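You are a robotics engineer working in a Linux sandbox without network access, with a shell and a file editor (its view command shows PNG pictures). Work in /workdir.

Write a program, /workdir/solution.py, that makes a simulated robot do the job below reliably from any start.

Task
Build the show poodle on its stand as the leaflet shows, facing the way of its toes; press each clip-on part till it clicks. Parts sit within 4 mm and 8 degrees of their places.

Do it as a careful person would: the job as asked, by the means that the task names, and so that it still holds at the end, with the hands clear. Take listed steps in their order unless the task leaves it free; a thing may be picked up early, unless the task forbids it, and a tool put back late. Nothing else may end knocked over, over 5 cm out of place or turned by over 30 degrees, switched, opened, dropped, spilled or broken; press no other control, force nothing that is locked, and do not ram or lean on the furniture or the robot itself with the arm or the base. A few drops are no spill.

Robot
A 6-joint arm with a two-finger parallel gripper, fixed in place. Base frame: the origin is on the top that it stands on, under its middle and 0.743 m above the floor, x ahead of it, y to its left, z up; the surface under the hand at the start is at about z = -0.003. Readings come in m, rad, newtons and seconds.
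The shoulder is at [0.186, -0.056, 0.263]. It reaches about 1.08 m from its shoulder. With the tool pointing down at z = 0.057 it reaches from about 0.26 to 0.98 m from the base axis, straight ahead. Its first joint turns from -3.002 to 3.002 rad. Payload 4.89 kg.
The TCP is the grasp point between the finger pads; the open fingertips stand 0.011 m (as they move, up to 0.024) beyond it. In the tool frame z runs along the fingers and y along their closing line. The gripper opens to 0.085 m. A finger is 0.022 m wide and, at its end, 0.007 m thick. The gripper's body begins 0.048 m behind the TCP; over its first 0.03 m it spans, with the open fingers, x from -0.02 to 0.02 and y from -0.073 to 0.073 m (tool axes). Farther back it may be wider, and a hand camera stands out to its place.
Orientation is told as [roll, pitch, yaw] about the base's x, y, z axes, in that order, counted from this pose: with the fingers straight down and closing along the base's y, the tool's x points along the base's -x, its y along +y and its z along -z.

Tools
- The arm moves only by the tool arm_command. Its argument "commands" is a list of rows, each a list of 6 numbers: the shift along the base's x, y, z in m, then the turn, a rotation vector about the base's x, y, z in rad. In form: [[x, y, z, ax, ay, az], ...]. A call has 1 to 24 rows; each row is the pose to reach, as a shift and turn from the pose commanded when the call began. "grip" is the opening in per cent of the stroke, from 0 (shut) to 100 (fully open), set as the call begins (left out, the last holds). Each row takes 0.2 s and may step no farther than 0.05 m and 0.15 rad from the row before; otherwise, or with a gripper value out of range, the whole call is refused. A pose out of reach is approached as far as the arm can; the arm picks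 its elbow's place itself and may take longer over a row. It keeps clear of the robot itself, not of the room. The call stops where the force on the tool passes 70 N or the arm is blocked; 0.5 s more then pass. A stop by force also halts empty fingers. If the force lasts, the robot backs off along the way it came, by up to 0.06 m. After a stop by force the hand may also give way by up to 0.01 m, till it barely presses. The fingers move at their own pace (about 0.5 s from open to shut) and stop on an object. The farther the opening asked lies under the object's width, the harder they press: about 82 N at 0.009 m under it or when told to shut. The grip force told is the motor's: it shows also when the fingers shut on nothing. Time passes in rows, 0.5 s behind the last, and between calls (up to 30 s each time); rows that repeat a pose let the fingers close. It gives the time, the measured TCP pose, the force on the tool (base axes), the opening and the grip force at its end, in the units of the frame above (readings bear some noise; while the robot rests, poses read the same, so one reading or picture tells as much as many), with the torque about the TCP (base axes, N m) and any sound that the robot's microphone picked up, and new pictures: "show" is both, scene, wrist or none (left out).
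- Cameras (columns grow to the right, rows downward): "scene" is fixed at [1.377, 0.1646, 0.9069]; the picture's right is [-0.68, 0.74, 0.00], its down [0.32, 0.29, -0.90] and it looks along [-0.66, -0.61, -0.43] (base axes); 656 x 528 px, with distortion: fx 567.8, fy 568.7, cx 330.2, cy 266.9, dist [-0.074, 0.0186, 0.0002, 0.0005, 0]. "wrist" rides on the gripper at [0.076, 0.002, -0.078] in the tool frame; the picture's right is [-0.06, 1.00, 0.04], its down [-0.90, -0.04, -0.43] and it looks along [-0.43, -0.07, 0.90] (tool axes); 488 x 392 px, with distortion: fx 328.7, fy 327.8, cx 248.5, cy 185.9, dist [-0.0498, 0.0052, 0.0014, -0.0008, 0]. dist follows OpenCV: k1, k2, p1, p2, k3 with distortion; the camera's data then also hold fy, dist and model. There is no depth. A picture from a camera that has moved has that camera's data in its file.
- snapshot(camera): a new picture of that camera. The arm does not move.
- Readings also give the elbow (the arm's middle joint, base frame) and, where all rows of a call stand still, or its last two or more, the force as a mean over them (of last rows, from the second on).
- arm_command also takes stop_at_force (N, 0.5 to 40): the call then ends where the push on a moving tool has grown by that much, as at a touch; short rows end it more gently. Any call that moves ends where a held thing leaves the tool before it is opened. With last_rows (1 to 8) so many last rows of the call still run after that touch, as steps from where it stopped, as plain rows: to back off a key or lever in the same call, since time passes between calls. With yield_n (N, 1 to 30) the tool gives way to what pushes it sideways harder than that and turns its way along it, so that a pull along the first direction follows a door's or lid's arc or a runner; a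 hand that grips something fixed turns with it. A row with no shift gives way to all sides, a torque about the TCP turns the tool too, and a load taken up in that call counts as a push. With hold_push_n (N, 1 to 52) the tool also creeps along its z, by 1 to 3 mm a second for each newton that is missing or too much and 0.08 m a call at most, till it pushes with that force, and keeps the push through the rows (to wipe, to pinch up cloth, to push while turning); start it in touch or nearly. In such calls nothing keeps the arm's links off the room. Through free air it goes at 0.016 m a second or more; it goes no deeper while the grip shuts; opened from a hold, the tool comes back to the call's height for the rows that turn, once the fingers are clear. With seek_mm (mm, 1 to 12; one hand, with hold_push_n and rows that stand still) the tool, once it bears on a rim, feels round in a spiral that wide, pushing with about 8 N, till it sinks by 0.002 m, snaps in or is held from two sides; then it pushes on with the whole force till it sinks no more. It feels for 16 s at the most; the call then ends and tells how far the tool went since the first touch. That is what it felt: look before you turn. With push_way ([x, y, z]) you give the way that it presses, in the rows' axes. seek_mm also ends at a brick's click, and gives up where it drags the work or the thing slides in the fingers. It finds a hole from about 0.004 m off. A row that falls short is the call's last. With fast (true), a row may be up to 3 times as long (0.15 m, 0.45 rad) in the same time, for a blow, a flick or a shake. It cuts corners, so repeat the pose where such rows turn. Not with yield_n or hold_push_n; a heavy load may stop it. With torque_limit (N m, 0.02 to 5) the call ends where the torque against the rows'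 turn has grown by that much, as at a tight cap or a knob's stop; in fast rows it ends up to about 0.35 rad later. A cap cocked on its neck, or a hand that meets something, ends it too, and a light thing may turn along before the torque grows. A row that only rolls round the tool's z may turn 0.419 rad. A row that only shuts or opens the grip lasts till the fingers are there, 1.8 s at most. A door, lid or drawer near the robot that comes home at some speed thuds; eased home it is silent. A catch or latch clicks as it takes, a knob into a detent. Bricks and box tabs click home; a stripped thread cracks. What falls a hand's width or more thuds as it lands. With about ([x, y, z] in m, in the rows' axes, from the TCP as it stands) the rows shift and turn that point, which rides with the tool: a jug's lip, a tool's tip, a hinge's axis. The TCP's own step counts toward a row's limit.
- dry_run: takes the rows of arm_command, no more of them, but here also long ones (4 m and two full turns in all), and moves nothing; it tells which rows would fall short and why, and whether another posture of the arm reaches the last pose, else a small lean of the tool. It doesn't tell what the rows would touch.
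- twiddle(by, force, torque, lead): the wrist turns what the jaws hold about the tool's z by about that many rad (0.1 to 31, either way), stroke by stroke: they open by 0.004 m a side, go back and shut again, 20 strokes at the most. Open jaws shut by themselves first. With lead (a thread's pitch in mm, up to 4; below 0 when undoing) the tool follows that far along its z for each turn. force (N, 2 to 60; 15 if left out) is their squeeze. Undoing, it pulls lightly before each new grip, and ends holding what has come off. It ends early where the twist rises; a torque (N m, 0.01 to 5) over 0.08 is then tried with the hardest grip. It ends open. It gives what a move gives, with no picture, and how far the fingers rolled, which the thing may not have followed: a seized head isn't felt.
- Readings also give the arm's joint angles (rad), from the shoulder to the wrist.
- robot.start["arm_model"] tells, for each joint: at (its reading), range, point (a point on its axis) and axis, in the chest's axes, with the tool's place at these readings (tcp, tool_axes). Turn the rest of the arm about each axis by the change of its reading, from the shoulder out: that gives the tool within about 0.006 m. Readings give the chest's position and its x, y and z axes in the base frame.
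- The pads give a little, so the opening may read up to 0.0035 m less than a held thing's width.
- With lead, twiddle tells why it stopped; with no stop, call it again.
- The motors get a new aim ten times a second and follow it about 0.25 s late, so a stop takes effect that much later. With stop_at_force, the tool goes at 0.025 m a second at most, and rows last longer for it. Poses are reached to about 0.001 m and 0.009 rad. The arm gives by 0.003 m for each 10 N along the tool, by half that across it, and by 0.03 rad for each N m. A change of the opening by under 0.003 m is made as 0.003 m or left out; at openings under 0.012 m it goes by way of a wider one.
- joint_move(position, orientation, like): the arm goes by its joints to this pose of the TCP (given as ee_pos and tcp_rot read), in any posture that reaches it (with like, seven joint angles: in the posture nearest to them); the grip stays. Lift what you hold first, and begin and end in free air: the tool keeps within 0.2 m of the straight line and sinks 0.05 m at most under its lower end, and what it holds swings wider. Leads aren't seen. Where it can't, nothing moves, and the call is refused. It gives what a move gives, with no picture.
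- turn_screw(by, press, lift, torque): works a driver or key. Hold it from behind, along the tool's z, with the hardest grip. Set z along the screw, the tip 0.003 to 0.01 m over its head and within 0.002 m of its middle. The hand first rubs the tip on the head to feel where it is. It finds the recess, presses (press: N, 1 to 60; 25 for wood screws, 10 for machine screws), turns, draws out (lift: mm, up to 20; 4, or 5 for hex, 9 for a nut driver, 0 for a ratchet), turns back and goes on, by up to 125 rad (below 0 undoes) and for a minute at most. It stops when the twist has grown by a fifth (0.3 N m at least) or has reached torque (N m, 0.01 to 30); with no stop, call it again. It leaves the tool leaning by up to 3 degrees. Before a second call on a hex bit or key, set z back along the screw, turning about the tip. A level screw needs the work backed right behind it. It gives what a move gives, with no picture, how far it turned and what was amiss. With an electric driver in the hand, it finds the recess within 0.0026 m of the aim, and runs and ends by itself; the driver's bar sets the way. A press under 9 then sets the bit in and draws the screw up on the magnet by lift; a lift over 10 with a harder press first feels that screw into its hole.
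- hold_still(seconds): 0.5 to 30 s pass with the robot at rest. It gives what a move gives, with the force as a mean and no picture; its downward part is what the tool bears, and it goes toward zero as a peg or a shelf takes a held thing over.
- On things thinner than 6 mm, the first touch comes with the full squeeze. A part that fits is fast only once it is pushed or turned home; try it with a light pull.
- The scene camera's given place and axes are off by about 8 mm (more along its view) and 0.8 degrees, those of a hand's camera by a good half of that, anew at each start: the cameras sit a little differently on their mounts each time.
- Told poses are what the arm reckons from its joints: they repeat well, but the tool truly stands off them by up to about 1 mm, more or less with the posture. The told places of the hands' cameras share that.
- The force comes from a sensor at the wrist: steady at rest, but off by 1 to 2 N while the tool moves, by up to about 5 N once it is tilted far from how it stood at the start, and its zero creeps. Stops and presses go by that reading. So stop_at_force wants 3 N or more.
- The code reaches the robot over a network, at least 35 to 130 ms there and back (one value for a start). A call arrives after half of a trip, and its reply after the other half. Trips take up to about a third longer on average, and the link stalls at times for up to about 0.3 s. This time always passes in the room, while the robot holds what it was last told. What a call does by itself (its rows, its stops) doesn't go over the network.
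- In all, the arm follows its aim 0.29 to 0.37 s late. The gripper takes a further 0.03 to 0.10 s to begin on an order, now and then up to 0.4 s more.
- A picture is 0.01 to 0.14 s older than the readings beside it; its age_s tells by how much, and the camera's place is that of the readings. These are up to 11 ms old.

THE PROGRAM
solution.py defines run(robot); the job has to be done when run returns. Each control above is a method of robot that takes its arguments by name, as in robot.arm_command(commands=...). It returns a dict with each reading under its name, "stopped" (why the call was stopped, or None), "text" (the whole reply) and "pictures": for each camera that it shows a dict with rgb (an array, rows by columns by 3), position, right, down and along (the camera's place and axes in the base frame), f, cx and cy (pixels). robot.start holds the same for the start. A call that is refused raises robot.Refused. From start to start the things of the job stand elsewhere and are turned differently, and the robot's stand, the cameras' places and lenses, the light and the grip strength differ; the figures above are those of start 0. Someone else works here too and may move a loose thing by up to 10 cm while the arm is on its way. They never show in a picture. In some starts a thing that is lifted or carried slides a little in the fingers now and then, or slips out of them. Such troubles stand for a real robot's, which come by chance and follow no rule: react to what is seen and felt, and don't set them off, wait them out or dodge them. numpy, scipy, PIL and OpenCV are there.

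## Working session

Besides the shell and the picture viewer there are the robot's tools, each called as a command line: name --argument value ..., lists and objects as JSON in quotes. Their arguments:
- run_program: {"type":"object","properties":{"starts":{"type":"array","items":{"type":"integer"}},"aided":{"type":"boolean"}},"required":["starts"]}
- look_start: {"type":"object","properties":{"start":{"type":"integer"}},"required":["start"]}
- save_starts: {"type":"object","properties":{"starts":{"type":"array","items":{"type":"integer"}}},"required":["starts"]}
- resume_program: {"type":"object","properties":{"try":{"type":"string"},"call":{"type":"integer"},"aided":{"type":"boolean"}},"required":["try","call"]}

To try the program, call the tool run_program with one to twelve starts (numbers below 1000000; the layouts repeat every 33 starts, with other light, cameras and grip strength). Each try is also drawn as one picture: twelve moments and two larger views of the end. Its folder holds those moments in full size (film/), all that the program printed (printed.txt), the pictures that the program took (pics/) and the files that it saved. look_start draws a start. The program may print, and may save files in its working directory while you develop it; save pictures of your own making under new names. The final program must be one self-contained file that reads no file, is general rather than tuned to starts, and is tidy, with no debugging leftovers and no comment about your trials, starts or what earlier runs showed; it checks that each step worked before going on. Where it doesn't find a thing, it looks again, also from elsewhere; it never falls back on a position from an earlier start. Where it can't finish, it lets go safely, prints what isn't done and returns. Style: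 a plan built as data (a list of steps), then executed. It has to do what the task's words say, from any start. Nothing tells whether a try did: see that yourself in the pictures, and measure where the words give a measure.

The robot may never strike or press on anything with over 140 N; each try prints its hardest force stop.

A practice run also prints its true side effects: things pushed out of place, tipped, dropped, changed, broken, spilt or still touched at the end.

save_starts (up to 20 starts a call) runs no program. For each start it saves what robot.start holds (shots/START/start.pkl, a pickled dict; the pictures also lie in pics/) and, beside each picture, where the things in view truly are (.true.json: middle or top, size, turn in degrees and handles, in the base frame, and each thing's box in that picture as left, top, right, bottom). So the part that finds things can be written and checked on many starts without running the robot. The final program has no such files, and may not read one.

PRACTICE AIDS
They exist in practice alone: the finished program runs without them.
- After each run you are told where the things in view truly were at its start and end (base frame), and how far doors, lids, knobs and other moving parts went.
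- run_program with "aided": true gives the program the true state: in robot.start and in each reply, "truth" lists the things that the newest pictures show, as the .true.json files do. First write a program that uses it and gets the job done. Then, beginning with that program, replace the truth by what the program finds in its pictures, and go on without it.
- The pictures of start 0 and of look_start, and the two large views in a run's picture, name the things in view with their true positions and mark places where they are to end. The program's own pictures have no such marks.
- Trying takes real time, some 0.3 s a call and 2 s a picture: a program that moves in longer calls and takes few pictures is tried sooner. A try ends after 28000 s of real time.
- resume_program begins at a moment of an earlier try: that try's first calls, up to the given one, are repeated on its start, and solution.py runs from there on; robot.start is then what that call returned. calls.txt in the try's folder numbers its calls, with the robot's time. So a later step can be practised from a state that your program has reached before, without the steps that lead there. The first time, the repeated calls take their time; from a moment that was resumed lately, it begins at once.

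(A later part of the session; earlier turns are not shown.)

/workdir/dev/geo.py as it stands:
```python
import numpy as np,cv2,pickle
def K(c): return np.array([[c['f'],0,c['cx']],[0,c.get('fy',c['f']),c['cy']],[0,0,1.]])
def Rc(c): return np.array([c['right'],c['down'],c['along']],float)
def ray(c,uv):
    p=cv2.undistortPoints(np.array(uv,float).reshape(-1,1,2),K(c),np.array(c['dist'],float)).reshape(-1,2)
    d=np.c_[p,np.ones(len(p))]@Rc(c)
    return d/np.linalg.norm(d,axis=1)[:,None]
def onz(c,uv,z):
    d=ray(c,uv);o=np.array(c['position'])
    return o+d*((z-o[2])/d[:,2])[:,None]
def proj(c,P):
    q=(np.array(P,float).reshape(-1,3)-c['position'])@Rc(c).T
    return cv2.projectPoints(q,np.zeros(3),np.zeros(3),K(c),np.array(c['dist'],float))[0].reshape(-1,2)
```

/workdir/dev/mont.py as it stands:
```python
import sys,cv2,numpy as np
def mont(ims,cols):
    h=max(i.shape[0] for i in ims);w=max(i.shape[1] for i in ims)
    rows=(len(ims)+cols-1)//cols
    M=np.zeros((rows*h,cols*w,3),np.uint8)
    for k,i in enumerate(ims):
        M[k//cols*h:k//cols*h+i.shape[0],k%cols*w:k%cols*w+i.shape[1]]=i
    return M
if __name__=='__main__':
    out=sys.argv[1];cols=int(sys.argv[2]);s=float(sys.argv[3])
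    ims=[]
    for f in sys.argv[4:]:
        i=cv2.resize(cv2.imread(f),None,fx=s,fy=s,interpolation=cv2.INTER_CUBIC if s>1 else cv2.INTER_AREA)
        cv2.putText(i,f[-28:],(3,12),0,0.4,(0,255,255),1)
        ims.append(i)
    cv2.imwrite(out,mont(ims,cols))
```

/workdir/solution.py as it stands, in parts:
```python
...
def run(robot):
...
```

View /tmp/a.png

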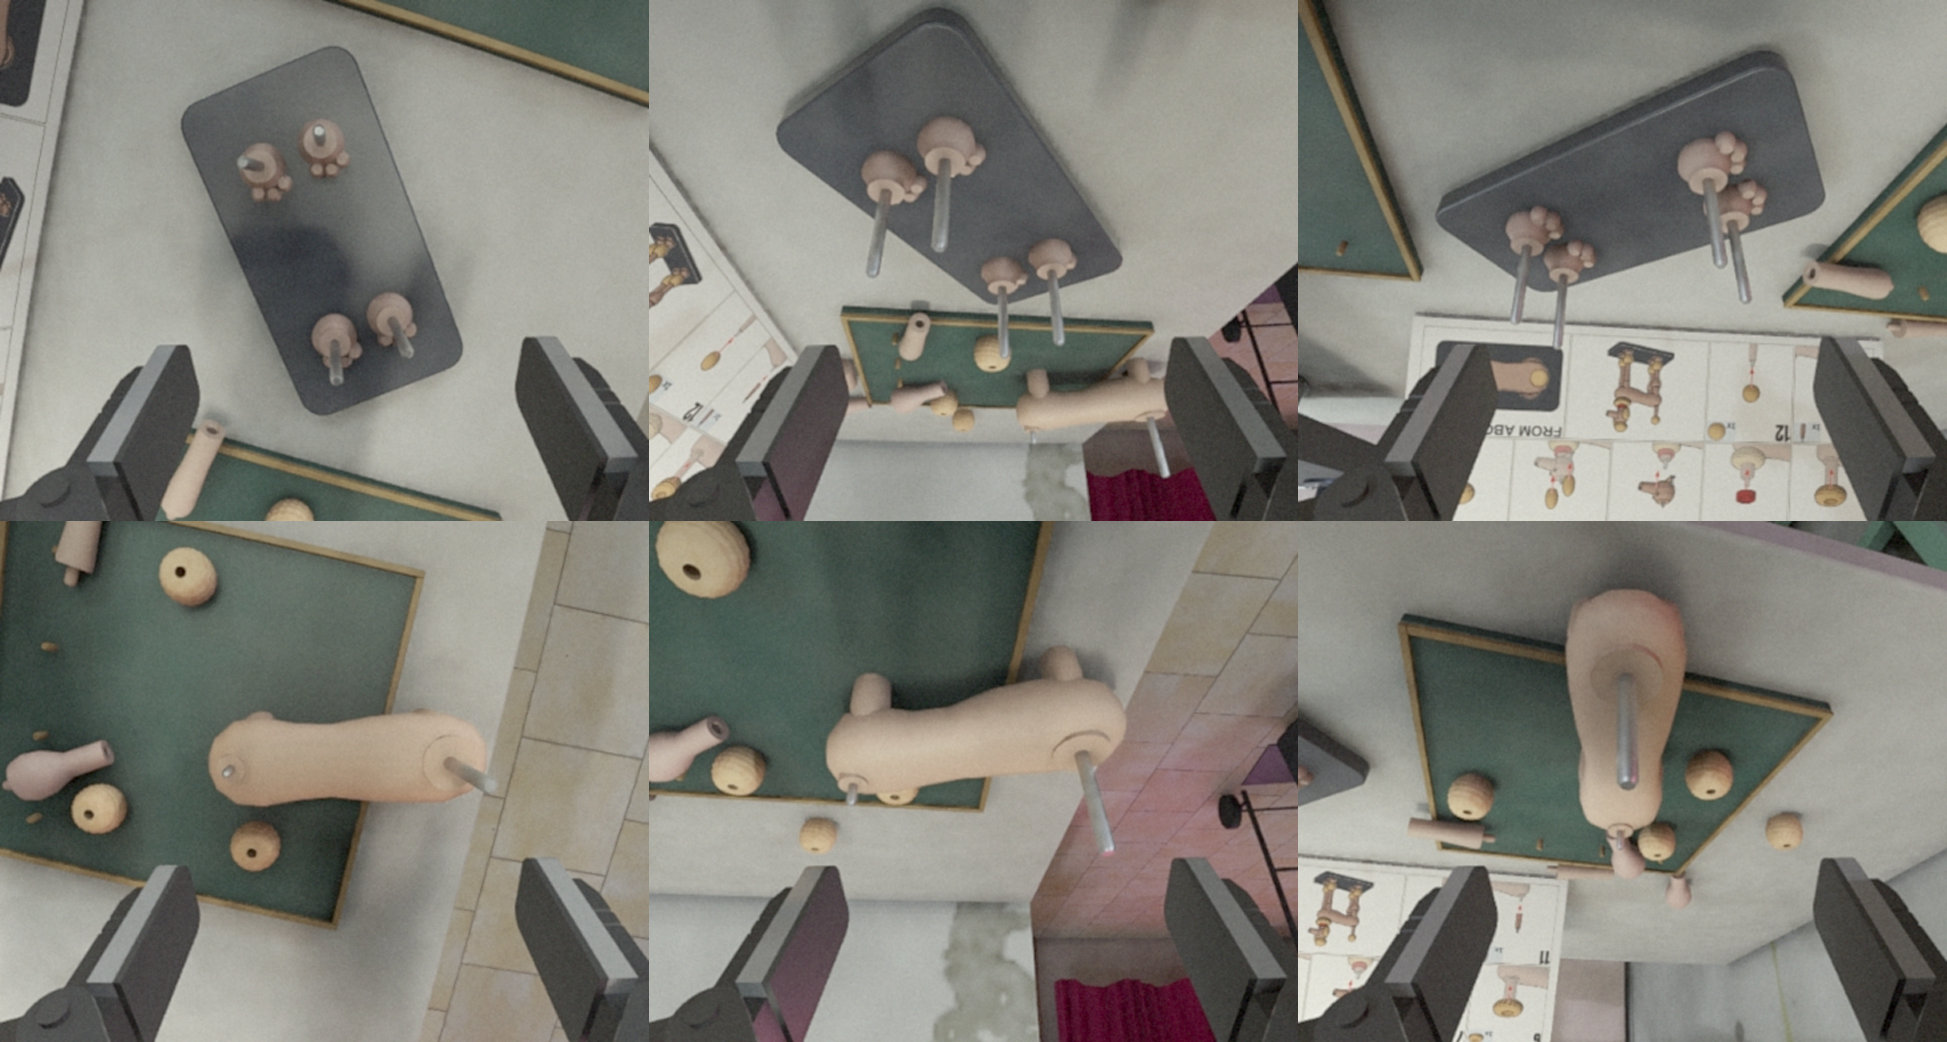

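View /tmp/b.png

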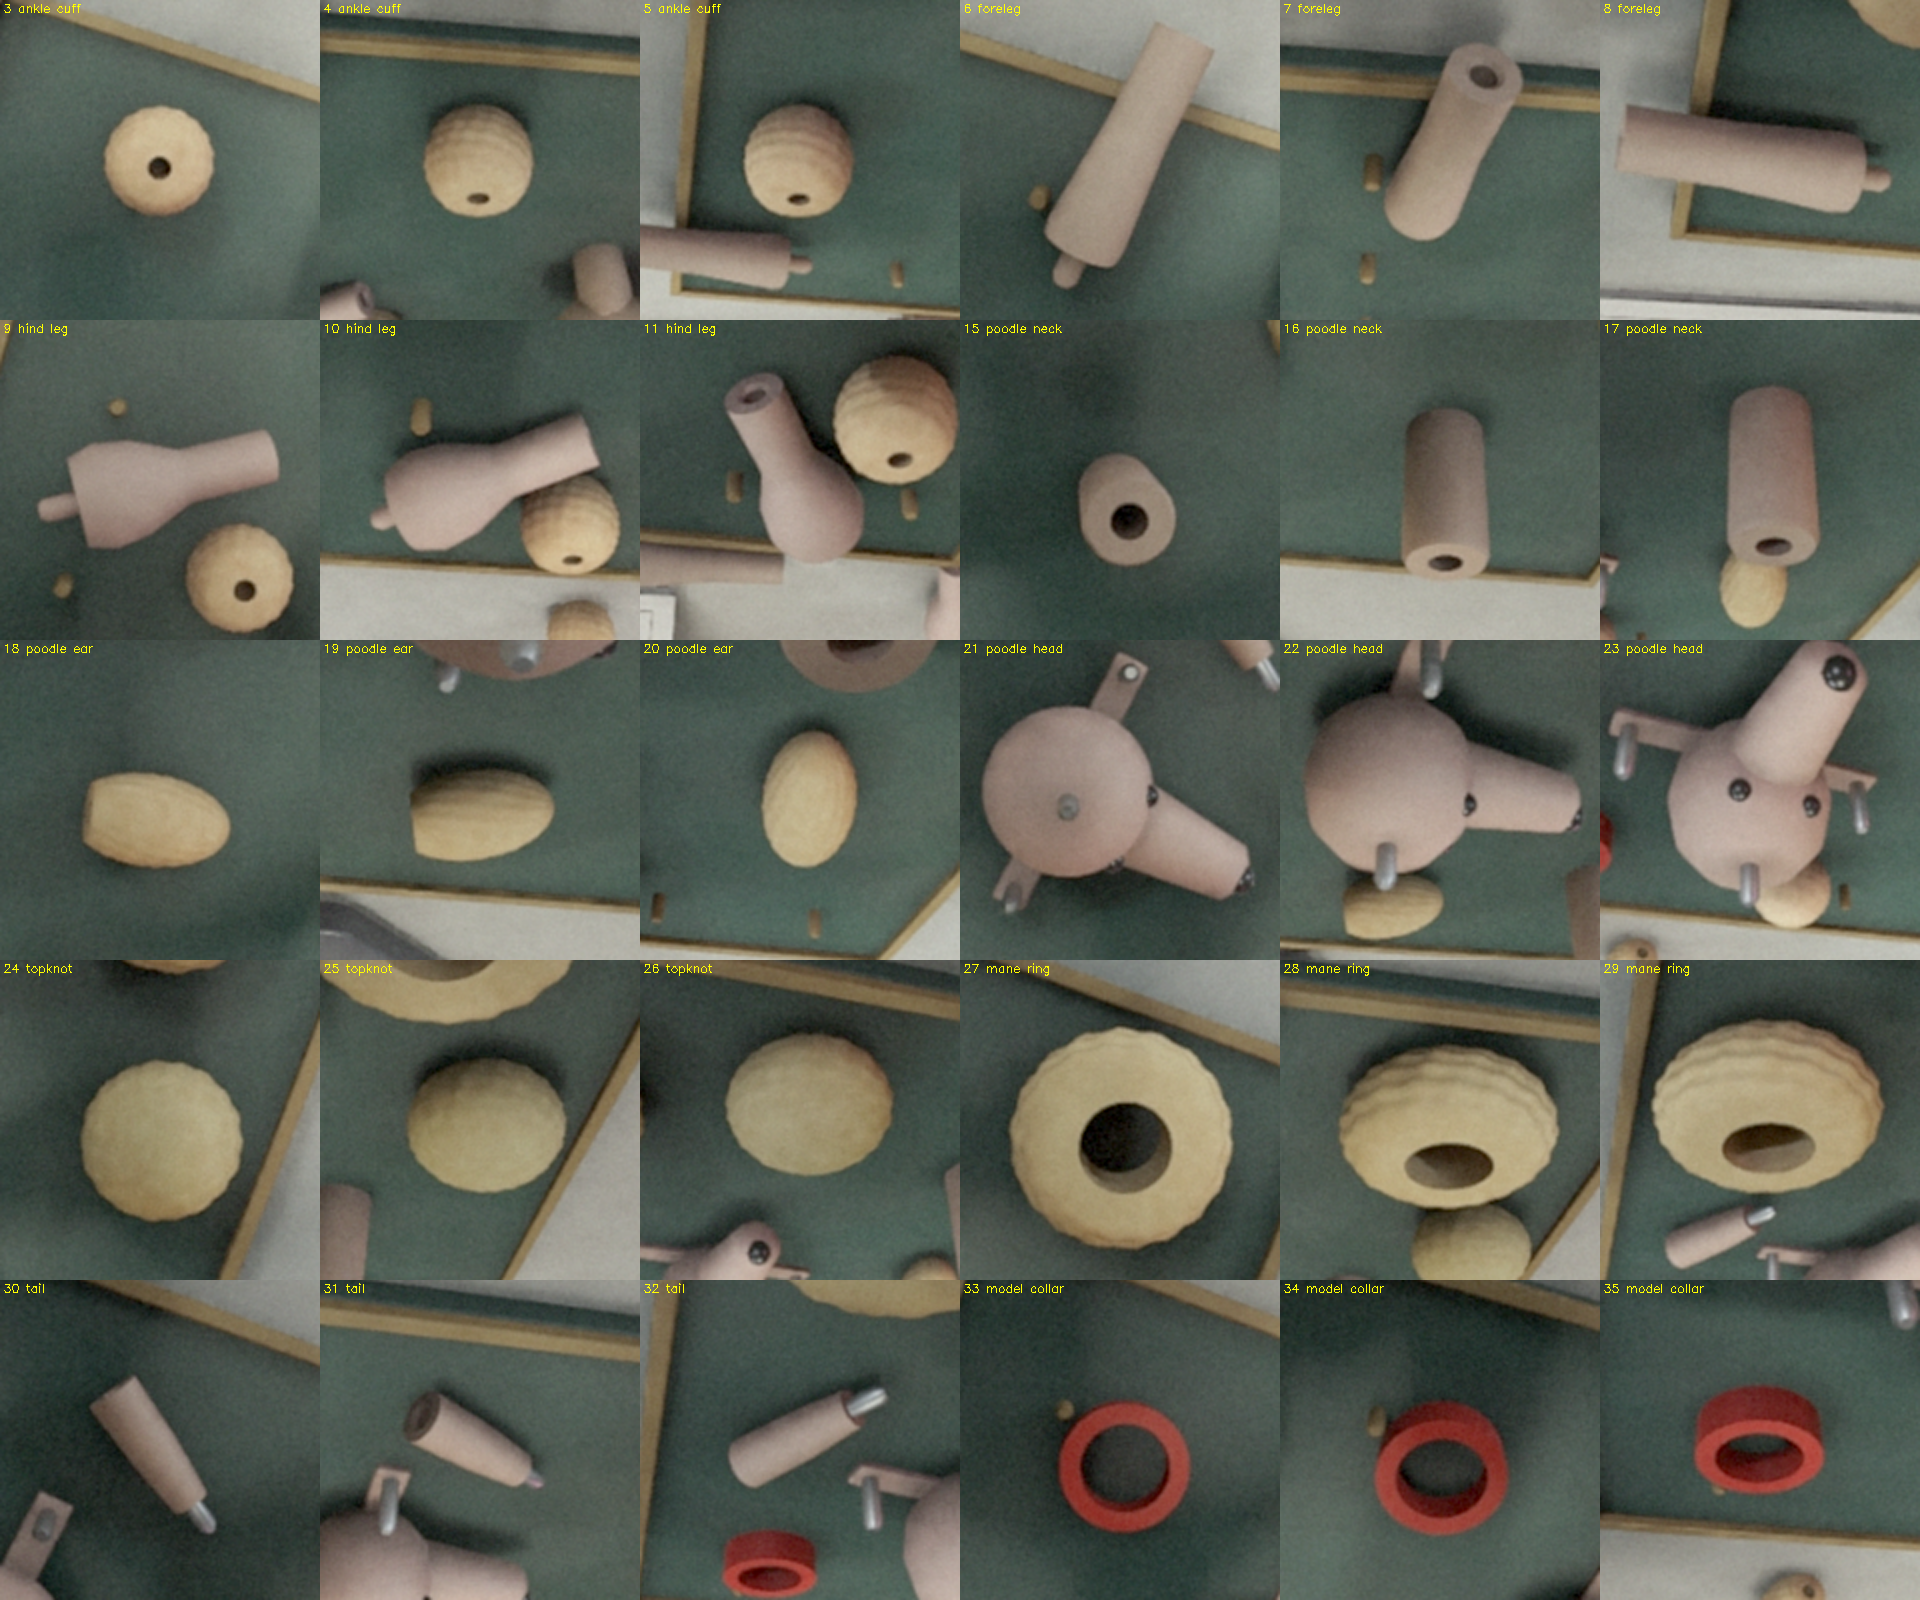

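```bash
cd /workdir; mkdir -p src
cat > src/00_head.py <<'E'
"""Builds the show poodle on its stand, as its leaflet shows.

The hand camera surveys the bench and is calibrated on what it sees. Parts are found by fitting
the outlines of their shapes to the pictures. A part that lies is first stood up on a free spot;
then it is taken from above, measured in the hand, set on its pin and pressed home.
"""
import itertools
from collections import namedtuple

import cv2
import numpy as np
from scipy import ndimage
from scipy.spatial import cKDTree
from scipy.spatial.transform import Rotation

MM = 0.001
EX, EY, EZ = np.eye(3)
TOOL_DOWN = np.diag([-1.0, 1.0, -1.0])


class Trouble(Exception):
    """A step did not work out."""


# ---------------------------------------------------------------------------------- geometry

def unit(v):
    v = np.asarray(v, float)
    return v / np.maximum(np.linalg.norm(v, axis=-1, keepdims=True), 1e-12)


def length(v):
    return np.linalg.norm(v, axis=-1)


def turn(rotvec):
    return Rotation.from_rotvec(rotvec).as_matrix()


def rotvec_of(matrix):
    return Rotation.from_matrix(matrix).as_rotvec()


def heading(angle):
    return np.array([np.cos(angle), np.sin(angle), 0.0])


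def bearing(v):
    return float(np.arctan2(v[1], v[0]))


def angle_between(a, b):
    return float(np.arccos(np.clip(unit(a) @ unit(b), -1, 1)))


def swing(a, b):
    """The shortest rotation that takes direction a to direction b."""
    axis = np.cross(a, b)
    if length(axis) < 1e-9:
        axis = np.cross(a, EX if abs(unit(a)[0]) < 0.9 else EY)
    return turn(unit(axis) * angle_between(a, b))


class Pose:
    """A rigid transform."""

    def __init__(self, p=(0, 0, 0), R=None):
        self.p = np.array(p, float)
        self.R = np.eye(3) if R is None else np.array(R, float)

    def __matmul__(self, other):
        return Pose(self.p + self.R @ other.p, self.R @ other.R)

    def __call__(self, points):
        return np.asarray(points) @ self.R.T + self.p

    def inverse(self):
        return Pose(-self.R.T @ self.p, self.R.T)

    def shifted(self, shift):
        return Pose(self.p + shift, self.R)

    def towards(self, other, share):
        return Pose(self.p + share * (other.p - self.p), turn(share * rotvec_of(other.R @ self.R.T)) @ self.R)


E
cat > /tmp/t.py <<'E'
import sys;sys.path.insert(0,'dev')
from geo import *
from mont import mont
L=pickle.load(open('runs/005_start0/log.pkl','rb'))
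ims=[L[k][1]['pictures']['wrist']['rgb'] for k in (0,12)]+[pickle.load(open(f'shots/{s}/start.pkl','rb'))['pictures']['wrist']['rgb'] for s in (1,2,3,4,6,7,8,10,22,25)]
out=[]
for i in ims:
    f=cv2.GaussianBlur(i.astype(np.float32),(0,0),.8)+6
    l=np.log(f);a=l[...,0]-l[...,1];b=l[...,1]-l[...,2]
    H=np.histogram2d(b.ravel(),a.ravel(),bins=(98,122),range=((-.3,.68),(-.5,.72)))[0]
    S=[np.histogram2d(b.ravel(),a.ravel(),bins=(98,122),range=((-.3,.68),(-.5,.72)),weights=i[...,c].ravel())[0]/np.maximum(H,1) for c in (2,1,0)]
    im=(np.dstack(S)*(H>3)[...,None]).astype(np.uint8)
    im=cv2.resize(im,None,fx=2.5,fy=2.5,interpolation=0)
    for x in np.arange(-.4,.7,.2): cv2.line(im,(int((x+.5)*250),0),(int((x+.5)*250),400),(255,80,80) if abs(x)<.01 else (60,60,60));cv2.line(im,(0,int((x+.3)*250)),(400,int((x+.3)*250)),(255,80,80) if abs(x)<.01 else (60,60,60))
    out+= [cv2.resize(i[...,::-1],im.shape[1::-1],interpolation=cv2.INTER_AREA),im]
cv2.imwrite('/tmp/a.png',mont(out,6))
i=L[15][1]['pictures']['wrist']['rgb'];print(i[200,222:236].T)
i=L[6][1]['pictures']['wrist']['rgb'];print(i[130,250:268].T)
E
python3 /tmp/t.py
```

```text
[[ 16  15  14  17  19  36  73  92  92  96 107 109 113 113]
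 [ 25  23  22  22  21  33  64  77  75  77  90  92  93  93]
 [ 22  17  17  18  15  26  54  64  59  61  74  75  77  78]]
[[119 121 116 117 117 112 112 114 118 113 119 128 133 142 142 144 143 146]
 [120 119 116 118 118 115 115 114 116 106 104 113 117 124 126 126 124 127]
 [112 113 108 110 111 107 105 105 104  91  90  95  97 105 105 107 105 108]]
```

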